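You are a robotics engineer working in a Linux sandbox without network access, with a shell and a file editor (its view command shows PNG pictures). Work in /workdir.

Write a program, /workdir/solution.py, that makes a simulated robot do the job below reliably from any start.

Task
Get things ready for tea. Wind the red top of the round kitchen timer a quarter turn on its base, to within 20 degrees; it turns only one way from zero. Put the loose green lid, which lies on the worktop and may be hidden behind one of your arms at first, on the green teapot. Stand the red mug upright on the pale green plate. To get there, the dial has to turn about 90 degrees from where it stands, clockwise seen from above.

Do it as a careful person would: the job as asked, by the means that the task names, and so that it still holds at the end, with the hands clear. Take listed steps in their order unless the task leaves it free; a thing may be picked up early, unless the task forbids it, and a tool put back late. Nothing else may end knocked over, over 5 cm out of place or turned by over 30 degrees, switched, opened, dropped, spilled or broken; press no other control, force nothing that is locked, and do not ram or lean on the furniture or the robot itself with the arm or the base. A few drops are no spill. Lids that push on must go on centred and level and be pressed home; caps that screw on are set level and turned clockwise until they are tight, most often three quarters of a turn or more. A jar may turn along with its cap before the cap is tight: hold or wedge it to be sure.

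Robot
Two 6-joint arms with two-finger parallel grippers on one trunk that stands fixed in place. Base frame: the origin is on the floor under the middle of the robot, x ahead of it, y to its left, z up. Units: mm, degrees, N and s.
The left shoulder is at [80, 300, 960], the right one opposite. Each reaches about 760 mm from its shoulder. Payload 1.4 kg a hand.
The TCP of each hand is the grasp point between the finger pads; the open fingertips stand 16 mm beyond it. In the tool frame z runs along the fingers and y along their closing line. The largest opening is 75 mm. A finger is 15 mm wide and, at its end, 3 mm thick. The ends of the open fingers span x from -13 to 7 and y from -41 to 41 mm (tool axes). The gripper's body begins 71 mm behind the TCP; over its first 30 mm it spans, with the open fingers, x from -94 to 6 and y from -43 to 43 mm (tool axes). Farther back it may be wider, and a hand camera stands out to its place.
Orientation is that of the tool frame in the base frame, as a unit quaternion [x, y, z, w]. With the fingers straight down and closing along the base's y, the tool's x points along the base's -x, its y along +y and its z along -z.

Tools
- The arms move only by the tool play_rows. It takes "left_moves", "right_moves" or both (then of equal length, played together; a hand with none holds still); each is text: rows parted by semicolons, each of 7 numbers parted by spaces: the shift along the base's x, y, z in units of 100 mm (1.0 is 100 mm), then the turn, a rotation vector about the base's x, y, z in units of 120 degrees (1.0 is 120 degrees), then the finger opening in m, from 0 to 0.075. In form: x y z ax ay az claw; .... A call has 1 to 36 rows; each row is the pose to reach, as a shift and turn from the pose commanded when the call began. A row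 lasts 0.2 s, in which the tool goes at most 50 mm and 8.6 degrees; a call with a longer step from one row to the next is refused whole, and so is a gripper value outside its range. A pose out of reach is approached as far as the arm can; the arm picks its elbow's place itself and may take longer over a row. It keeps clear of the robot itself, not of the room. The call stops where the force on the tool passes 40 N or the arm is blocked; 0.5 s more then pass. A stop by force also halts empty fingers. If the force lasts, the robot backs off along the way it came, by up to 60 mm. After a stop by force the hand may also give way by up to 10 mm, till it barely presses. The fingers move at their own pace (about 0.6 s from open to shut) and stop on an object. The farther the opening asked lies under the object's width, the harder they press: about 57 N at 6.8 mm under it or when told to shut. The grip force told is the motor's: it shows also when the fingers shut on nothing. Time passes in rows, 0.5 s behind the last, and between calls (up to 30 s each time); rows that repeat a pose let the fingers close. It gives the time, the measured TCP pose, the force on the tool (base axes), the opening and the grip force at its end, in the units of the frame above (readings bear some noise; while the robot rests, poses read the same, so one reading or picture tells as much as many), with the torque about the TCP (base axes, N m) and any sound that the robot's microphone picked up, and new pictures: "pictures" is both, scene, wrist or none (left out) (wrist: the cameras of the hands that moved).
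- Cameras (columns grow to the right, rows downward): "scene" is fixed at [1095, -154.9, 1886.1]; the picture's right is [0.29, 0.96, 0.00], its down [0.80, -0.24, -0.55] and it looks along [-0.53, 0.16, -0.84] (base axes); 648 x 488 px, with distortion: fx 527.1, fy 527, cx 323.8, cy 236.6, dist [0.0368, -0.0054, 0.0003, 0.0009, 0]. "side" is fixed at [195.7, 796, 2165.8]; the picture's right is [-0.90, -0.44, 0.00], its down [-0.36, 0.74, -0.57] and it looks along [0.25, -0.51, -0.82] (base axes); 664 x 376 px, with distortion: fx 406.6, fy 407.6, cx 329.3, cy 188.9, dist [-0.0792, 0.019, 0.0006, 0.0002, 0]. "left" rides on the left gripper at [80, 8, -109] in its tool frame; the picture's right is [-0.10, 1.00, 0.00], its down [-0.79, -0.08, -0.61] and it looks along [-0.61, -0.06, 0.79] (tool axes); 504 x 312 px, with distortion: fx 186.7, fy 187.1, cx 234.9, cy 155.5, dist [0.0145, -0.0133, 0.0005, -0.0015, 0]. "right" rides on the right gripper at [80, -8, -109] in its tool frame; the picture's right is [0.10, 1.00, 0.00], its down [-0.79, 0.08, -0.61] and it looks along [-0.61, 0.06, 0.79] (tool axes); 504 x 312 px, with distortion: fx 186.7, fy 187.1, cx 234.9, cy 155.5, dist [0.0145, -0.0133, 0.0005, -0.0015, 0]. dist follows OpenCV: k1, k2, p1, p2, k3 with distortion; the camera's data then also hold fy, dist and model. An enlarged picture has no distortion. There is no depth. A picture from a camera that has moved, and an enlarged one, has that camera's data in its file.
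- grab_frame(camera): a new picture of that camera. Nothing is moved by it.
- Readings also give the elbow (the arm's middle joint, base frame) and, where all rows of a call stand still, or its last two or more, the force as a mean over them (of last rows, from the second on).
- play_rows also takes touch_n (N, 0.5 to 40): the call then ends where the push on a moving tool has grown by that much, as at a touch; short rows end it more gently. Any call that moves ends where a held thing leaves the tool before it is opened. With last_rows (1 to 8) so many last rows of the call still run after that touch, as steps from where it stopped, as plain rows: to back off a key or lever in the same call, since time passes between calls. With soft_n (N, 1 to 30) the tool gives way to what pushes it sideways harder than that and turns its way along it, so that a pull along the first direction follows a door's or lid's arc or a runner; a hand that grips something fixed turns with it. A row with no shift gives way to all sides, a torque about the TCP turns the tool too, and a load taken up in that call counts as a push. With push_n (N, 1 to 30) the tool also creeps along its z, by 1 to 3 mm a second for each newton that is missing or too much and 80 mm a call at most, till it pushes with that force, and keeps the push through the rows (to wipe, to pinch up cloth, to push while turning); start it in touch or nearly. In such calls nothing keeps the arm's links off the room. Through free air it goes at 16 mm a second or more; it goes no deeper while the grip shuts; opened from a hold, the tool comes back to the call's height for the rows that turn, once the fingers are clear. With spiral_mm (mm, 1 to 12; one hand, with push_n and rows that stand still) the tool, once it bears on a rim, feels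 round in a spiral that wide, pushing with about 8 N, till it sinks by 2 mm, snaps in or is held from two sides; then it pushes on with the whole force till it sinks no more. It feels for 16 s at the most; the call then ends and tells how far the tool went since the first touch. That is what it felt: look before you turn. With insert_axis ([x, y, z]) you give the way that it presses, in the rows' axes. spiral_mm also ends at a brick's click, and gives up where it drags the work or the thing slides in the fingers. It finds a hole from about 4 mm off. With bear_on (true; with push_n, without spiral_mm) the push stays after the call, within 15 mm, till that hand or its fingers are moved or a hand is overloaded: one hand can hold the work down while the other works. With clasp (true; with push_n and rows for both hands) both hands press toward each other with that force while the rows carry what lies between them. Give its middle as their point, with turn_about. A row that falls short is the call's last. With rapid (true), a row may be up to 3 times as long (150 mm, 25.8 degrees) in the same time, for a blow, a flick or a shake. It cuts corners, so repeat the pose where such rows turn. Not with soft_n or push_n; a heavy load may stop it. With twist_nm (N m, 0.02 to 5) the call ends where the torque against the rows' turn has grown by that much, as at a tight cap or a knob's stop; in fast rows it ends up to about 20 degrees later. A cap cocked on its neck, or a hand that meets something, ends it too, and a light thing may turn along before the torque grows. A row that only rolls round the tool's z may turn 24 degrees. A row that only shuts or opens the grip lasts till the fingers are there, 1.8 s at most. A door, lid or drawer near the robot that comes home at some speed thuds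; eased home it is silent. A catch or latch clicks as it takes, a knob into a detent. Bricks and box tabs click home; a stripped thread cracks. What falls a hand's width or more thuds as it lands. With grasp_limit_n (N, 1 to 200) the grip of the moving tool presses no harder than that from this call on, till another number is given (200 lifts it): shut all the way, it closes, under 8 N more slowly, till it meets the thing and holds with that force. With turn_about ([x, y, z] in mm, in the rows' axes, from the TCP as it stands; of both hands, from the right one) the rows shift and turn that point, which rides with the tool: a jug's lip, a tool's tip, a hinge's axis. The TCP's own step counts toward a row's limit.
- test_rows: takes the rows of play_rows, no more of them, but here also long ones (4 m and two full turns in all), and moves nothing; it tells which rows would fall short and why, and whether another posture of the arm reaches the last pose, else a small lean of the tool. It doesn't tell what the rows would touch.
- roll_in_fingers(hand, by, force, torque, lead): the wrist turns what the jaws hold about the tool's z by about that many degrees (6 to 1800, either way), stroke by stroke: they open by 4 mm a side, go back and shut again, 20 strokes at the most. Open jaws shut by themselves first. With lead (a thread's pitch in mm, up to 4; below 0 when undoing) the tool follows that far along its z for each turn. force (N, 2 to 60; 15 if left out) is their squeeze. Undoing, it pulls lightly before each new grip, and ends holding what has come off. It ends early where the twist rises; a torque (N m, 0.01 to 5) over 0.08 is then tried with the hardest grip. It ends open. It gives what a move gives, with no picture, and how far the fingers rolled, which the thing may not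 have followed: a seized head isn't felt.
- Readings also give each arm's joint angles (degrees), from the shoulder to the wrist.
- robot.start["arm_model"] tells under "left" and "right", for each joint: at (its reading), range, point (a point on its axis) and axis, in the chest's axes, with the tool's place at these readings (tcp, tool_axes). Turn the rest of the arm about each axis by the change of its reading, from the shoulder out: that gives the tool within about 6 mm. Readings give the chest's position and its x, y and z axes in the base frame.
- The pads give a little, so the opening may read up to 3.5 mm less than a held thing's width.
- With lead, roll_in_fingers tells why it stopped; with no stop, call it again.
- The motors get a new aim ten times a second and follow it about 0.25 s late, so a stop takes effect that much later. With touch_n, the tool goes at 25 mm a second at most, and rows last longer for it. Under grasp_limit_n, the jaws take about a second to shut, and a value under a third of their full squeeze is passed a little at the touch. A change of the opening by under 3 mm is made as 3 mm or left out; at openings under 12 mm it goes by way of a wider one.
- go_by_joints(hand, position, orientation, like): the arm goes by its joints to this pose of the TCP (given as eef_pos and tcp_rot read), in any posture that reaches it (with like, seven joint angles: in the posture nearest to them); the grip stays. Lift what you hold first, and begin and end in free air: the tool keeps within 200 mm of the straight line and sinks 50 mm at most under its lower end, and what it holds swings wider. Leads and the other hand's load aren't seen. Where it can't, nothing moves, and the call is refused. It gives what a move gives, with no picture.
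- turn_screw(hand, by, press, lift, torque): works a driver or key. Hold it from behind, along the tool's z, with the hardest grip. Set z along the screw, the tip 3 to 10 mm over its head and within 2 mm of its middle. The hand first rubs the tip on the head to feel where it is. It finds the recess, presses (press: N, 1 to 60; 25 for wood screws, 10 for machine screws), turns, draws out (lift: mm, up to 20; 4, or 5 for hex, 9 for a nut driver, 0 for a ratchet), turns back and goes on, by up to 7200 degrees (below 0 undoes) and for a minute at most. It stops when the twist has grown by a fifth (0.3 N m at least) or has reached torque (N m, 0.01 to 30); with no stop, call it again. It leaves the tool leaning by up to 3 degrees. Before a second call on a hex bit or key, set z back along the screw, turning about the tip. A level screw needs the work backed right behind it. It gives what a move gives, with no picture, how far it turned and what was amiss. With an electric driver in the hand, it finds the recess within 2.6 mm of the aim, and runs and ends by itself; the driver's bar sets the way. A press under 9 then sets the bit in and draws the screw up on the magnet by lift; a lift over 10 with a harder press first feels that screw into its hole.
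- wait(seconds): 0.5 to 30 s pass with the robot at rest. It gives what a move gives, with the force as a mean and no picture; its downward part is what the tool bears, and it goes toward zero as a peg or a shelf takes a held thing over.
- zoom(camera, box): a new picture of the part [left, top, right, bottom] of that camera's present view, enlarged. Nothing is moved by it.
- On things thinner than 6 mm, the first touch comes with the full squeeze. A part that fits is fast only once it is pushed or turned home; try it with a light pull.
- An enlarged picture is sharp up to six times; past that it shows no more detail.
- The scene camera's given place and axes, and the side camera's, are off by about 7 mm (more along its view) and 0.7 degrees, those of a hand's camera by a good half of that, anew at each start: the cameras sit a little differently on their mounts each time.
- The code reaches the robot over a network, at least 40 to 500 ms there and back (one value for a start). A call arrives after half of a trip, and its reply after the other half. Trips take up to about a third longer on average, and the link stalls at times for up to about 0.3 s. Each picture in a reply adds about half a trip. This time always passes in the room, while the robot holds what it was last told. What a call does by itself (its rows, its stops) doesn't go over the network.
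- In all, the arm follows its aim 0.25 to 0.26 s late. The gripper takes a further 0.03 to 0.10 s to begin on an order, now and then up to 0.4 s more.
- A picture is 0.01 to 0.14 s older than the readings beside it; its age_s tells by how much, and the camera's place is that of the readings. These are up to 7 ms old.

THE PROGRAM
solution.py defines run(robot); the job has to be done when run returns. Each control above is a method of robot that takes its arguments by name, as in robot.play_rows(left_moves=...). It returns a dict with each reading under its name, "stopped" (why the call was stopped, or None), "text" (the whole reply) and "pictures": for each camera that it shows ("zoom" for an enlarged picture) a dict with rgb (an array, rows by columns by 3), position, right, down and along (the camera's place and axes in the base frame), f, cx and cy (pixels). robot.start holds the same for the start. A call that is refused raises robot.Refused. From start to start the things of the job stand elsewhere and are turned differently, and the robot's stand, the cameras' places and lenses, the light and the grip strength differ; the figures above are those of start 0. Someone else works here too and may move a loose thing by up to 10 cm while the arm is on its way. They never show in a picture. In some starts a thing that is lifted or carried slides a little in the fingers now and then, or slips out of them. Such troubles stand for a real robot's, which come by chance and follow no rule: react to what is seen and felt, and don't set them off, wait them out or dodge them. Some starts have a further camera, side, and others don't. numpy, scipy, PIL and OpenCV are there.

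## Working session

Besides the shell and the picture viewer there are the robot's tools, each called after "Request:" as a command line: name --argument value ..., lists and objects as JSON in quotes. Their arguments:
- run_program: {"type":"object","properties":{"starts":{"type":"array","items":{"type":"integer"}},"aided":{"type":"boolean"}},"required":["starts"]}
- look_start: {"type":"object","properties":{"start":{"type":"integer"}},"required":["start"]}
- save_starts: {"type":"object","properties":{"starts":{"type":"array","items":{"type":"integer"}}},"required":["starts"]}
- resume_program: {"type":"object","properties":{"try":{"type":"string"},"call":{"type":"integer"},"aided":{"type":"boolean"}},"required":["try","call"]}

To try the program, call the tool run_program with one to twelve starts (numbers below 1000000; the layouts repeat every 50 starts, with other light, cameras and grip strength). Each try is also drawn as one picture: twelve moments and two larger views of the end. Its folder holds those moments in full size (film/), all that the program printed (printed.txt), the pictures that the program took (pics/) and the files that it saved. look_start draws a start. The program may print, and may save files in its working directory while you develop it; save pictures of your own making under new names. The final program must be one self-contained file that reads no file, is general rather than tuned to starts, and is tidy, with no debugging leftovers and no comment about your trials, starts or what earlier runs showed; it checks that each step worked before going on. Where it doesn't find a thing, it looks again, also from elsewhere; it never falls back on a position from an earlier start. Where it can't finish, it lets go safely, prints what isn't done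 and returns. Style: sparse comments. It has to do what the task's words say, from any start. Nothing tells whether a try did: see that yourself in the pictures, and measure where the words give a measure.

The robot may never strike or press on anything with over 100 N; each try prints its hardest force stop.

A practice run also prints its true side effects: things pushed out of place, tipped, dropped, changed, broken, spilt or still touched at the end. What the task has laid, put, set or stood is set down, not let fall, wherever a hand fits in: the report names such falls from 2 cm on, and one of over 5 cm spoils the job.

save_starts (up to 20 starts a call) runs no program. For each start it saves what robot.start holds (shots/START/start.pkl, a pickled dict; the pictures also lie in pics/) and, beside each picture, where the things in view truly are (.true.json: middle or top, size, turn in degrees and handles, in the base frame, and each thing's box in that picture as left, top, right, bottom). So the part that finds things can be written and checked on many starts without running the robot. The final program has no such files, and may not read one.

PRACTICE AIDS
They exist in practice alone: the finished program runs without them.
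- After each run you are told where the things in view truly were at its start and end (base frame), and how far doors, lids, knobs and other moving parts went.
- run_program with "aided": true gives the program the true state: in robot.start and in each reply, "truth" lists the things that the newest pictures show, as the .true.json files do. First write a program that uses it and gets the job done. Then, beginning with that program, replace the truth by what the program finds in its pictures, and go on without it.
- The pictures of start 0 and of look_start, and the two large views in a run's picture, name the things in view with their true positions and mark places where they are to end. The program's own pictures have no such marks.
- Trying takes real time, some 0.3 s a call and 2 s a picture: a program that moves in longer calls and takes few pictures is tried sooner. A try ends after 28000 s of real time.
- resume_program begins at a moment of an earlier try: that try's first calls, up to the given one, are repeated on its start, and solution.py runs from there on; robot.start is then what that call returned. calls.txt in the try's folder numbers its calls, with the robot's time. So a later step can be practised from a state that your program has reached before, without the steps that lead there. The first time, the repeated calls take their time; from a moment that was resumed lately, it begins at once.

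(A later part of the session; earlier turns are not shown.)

View /workdir/sheets/g4144.png

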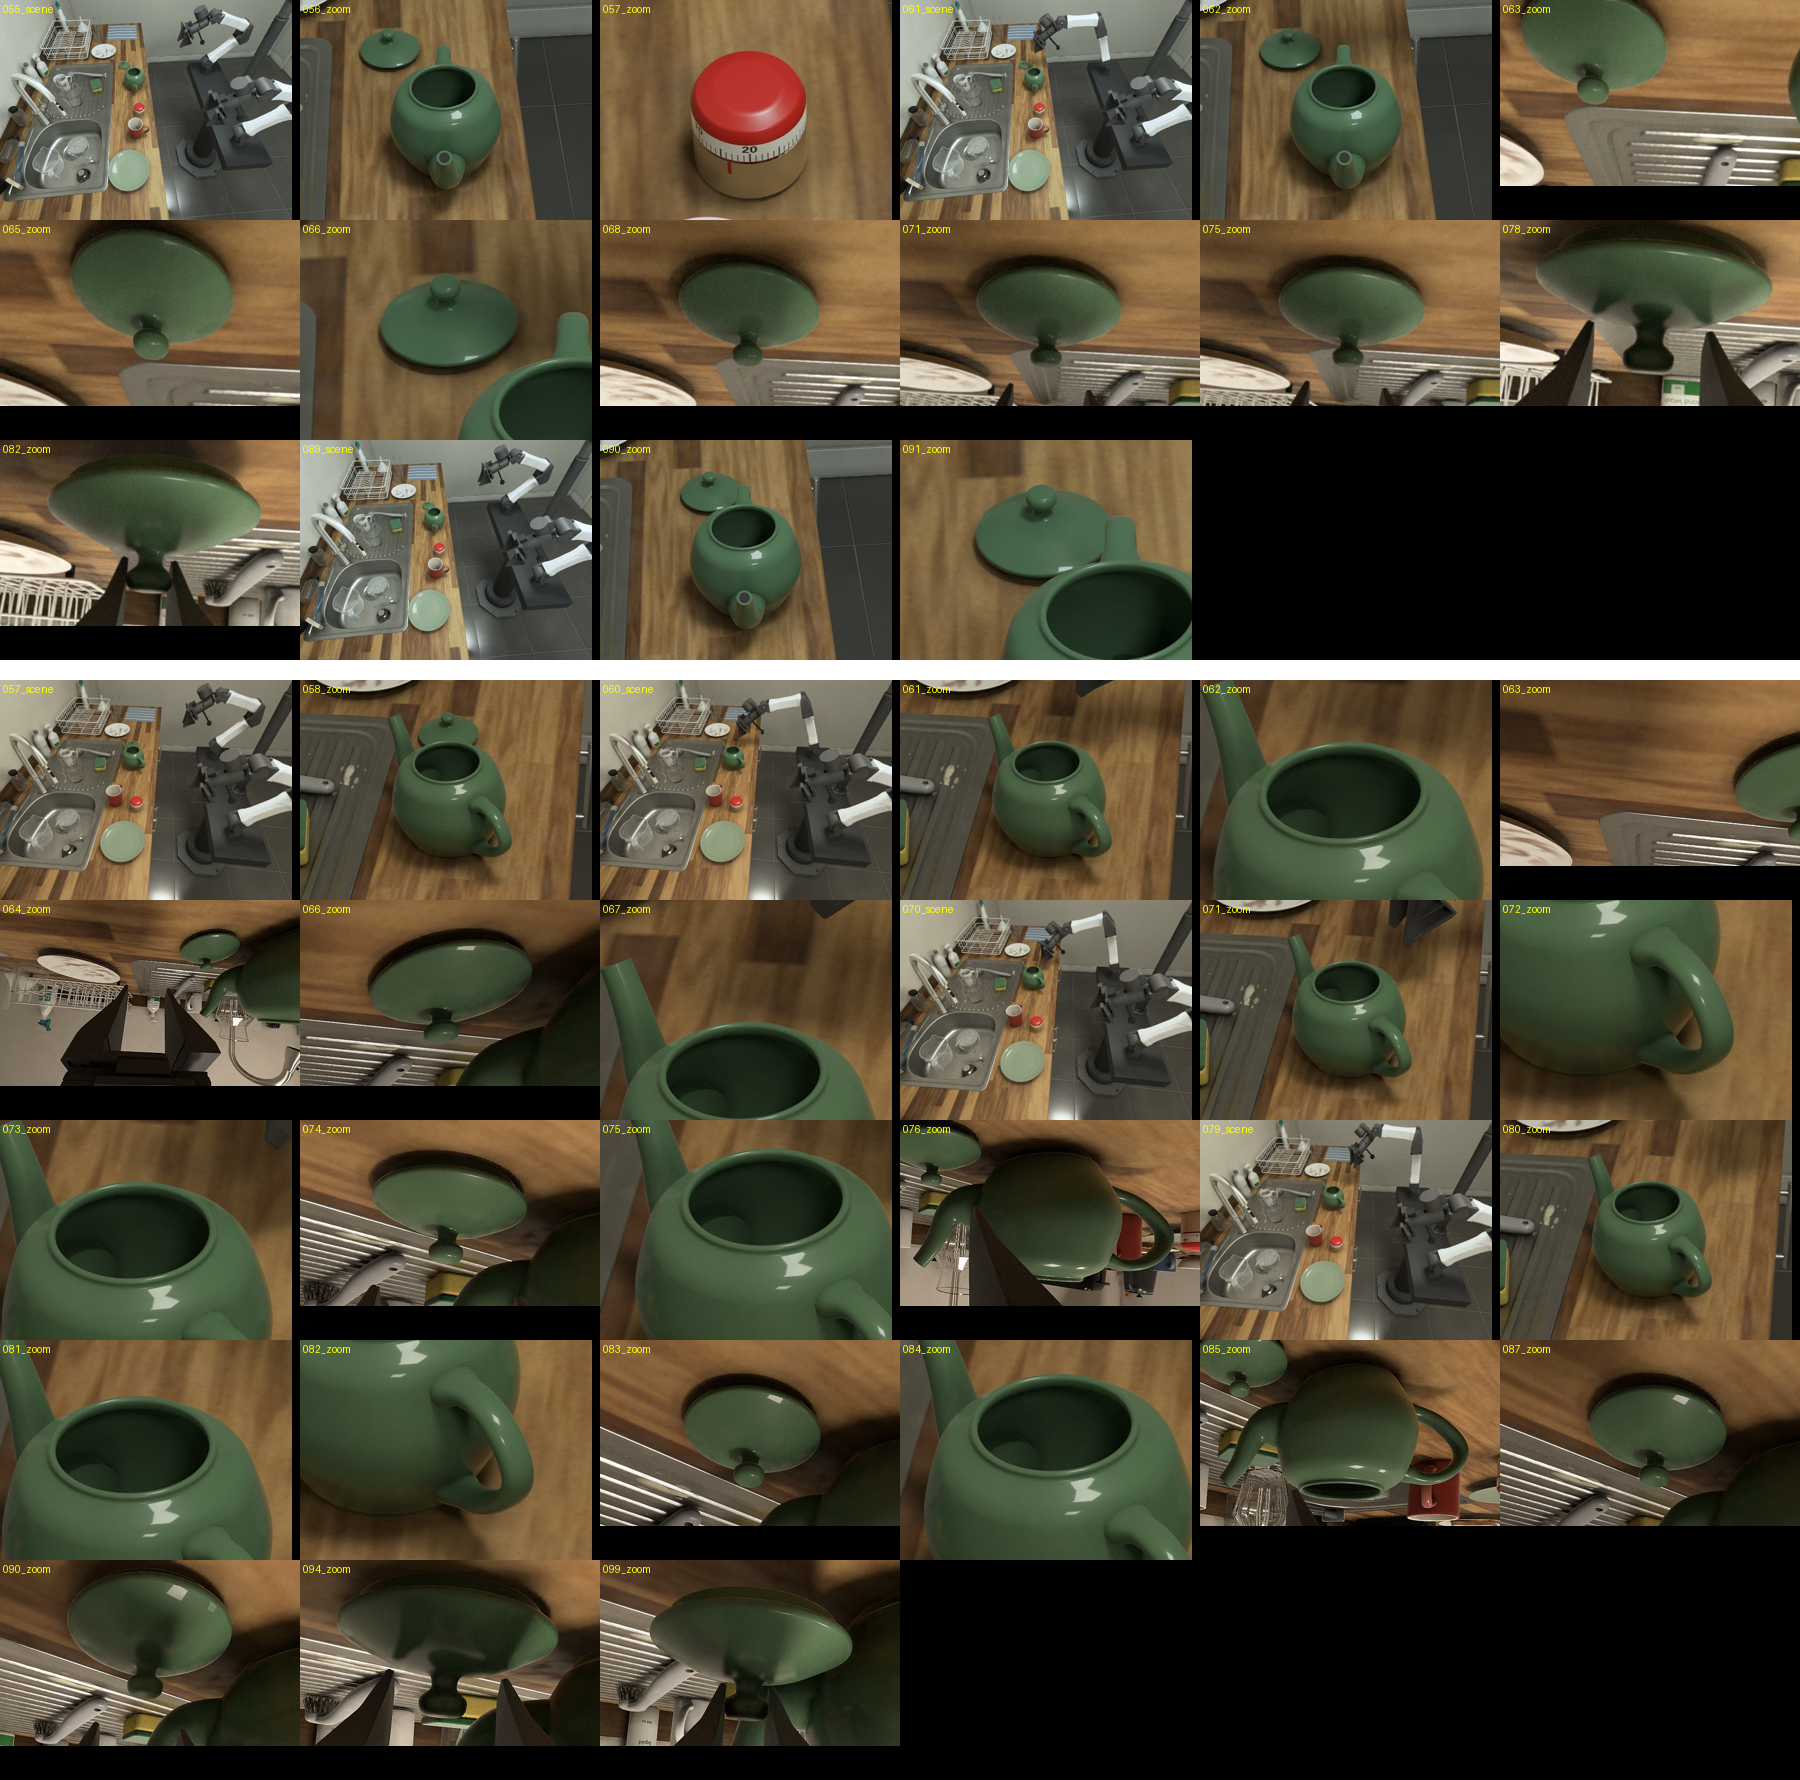

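View /workdir/sheets/g46.png

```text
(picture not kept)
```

View /workdir/sheets/g49.png

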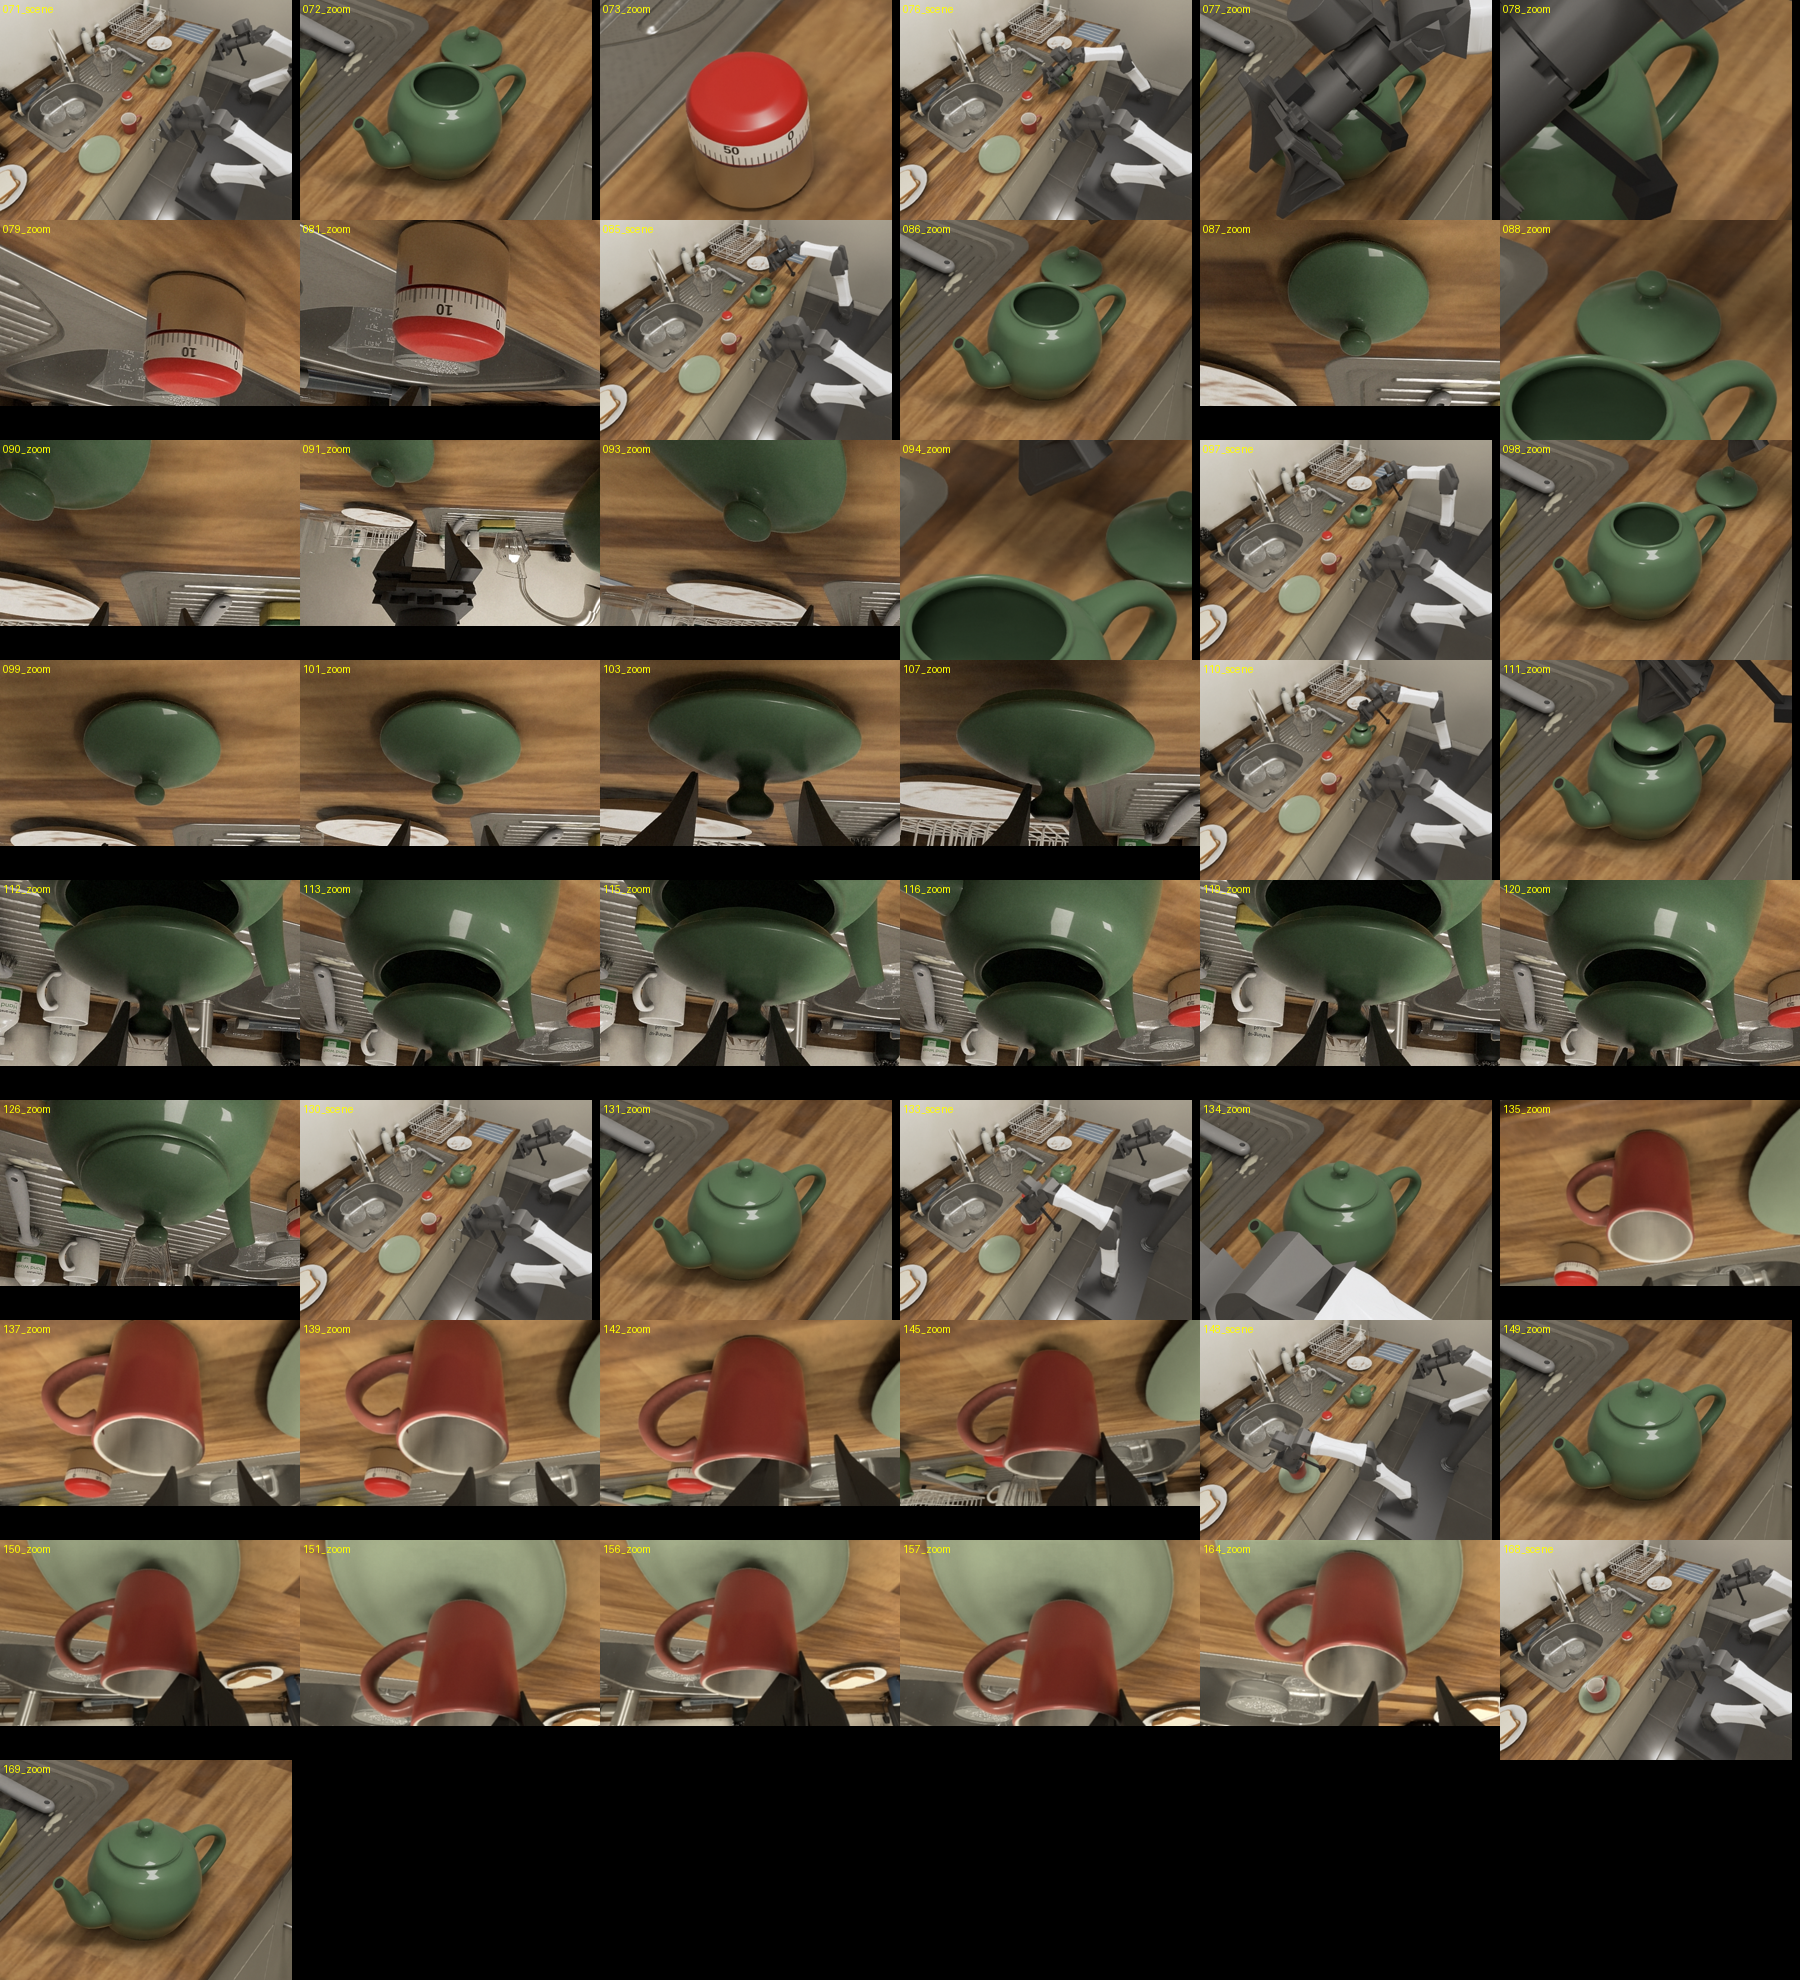

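```bash
cd /workdir; cat > /tmp/sheet2.py <<'EOF'
import sys, glob, os
from PIL import Image, ImageDraw
out = sys.argv[1]; rows = []
W, H, C = 180, 124, 10
blocks = []
for spec in sys.argv[2:]:
    s, lo = spec.split(':')
    fs = [f for f in sorted(glob.glob(f'runs/054_start{s}/pics/*.png')) if int(os.path.basename(f)[:3]) >= int(lo)]
    R = (len(fs) + C - 1) // C
    S = Image.new('RGB', (W * C, H * R + 10), (255, 255, 255))
    for i, f in enumerate(fs):
        im = Image.open(f).convert('RGB'); im.thumbnail((W, H))
        ImageDraw.Draw(im).text((3, 3), s + ' ' + os.path.basename(f)[:3], fill=(255, 255, 0))
        S.paste(im, (W * (i % C), H * (i // C)))
    blocks.append(S)
T = Image.new('RGB', (W * C, sum(b.size[1] for b in blocks))); y = 0
for b in blocks: T.paste(b, (0, y)); y += b.size[1]
T.save(out); print(T.size)
EOF
python3 /tmp/sheet2.py sheets/h1.png 40:135 42:95 43:50; python3 /tmp/sheet2.py sheets/h2.png 45:50 47:50 48:55; sed -n 66,76p runs/054_start41/calls.txt
```

```text
(1800, 1270)
(1800, 1270)
66 96.2 s zoom
67 98.1 s play_rows
68 105.0 s play_rows
69 105.1 s zoom
70 108.3 s play_rows
71 109.5 s play_rows
72 110.4 s go_by_joints
73 118.3 s play_rows
74 122.4 s play_rows
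75 122.5 s grab_frame
76 122.7 s zoom
```

View /workdir/sheets/h1.png

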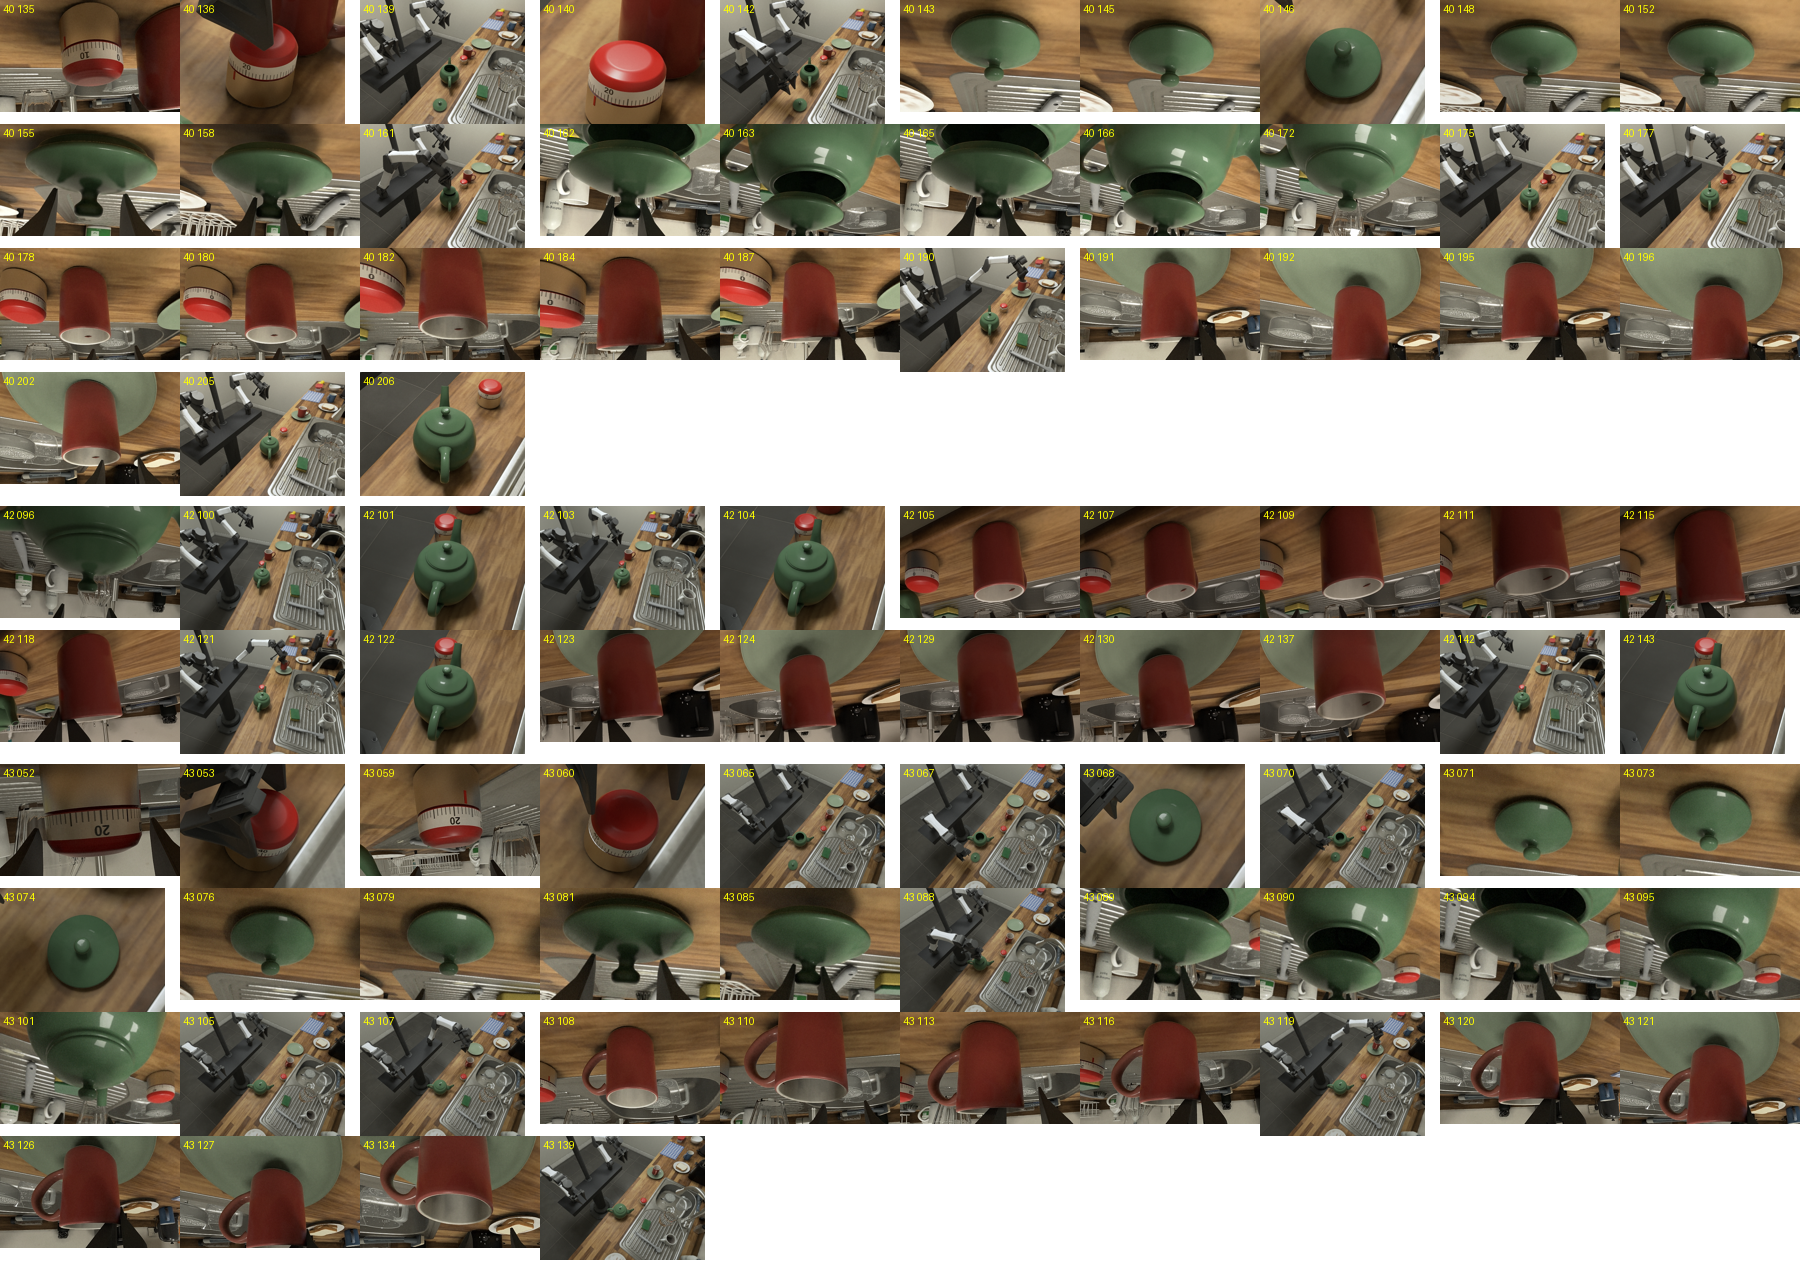

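View /workdir/sheets/h2.png

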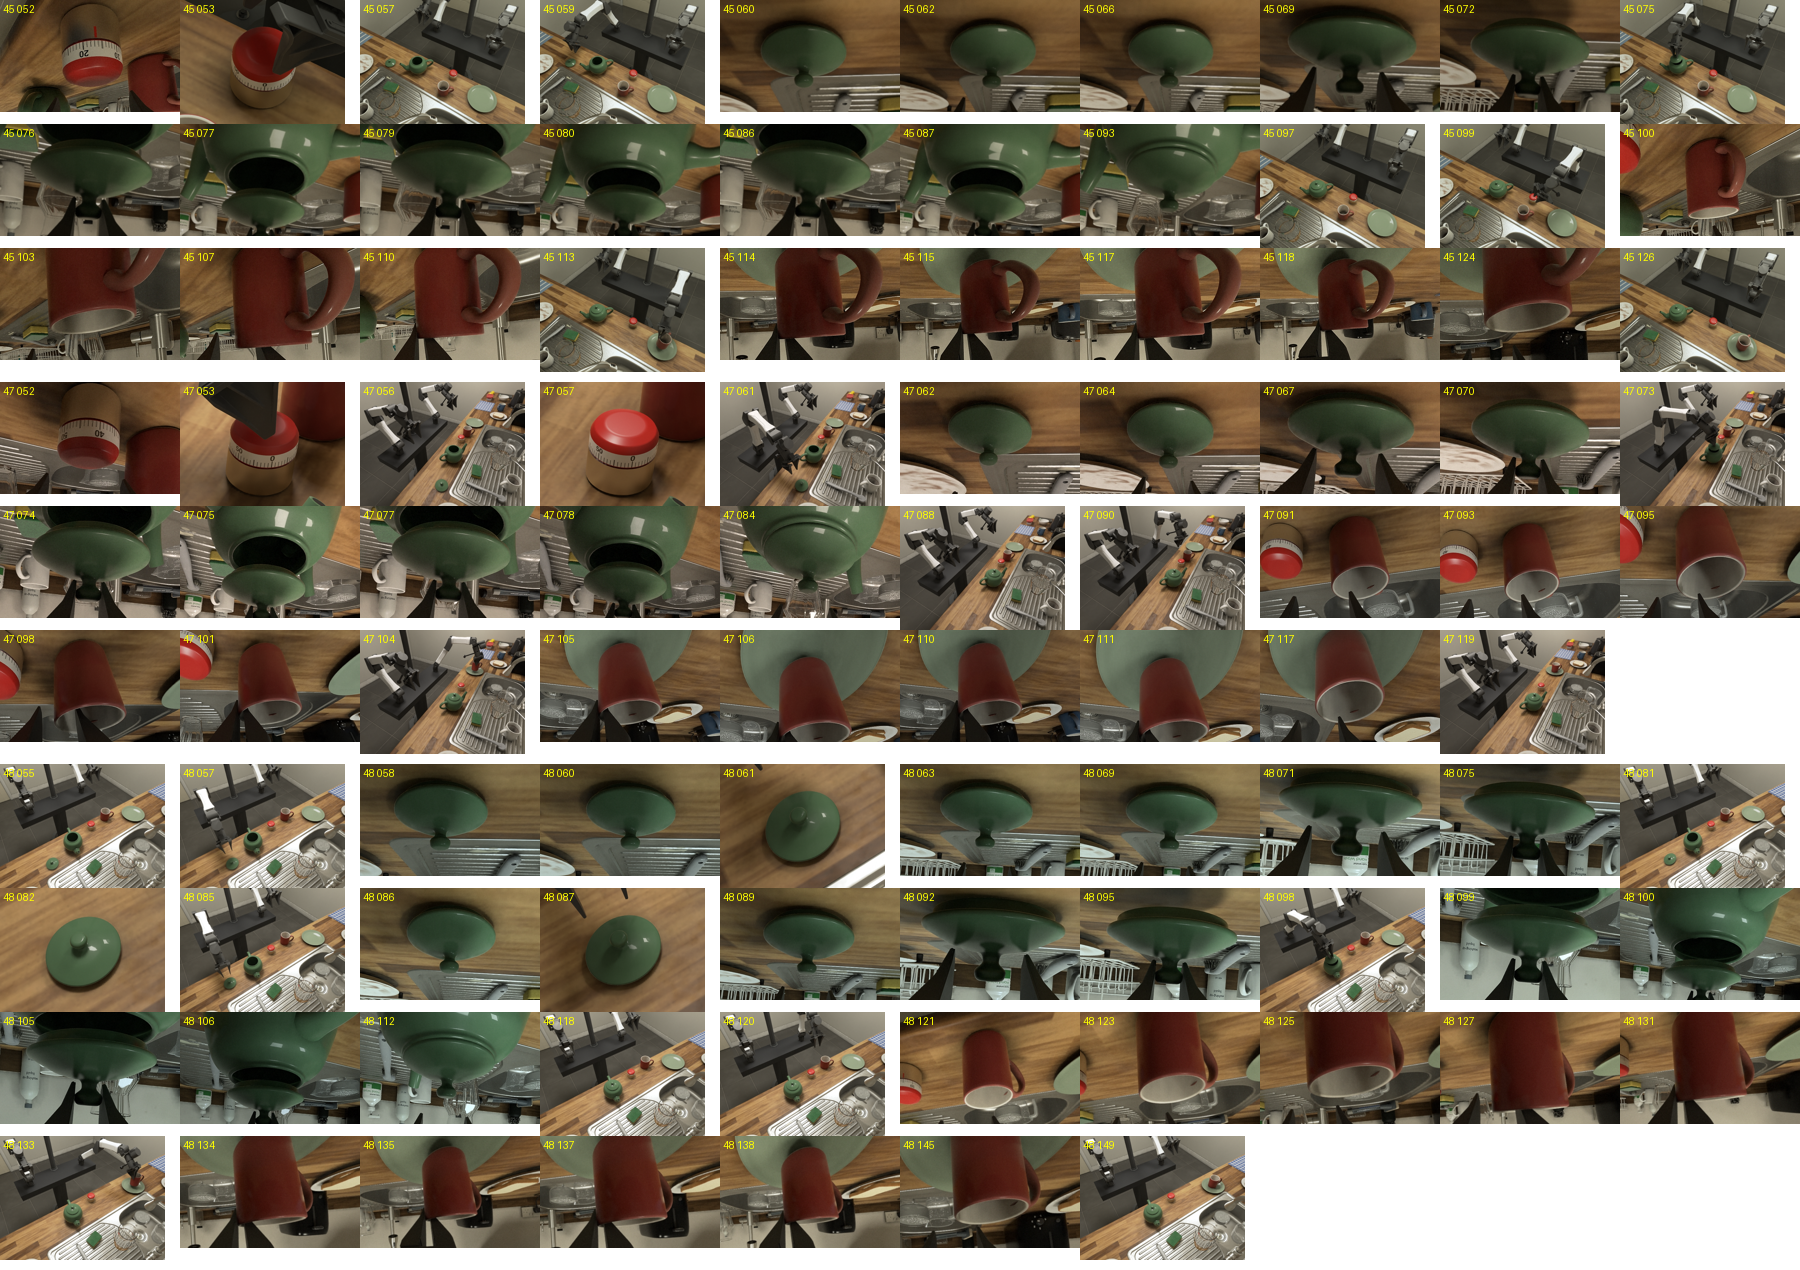

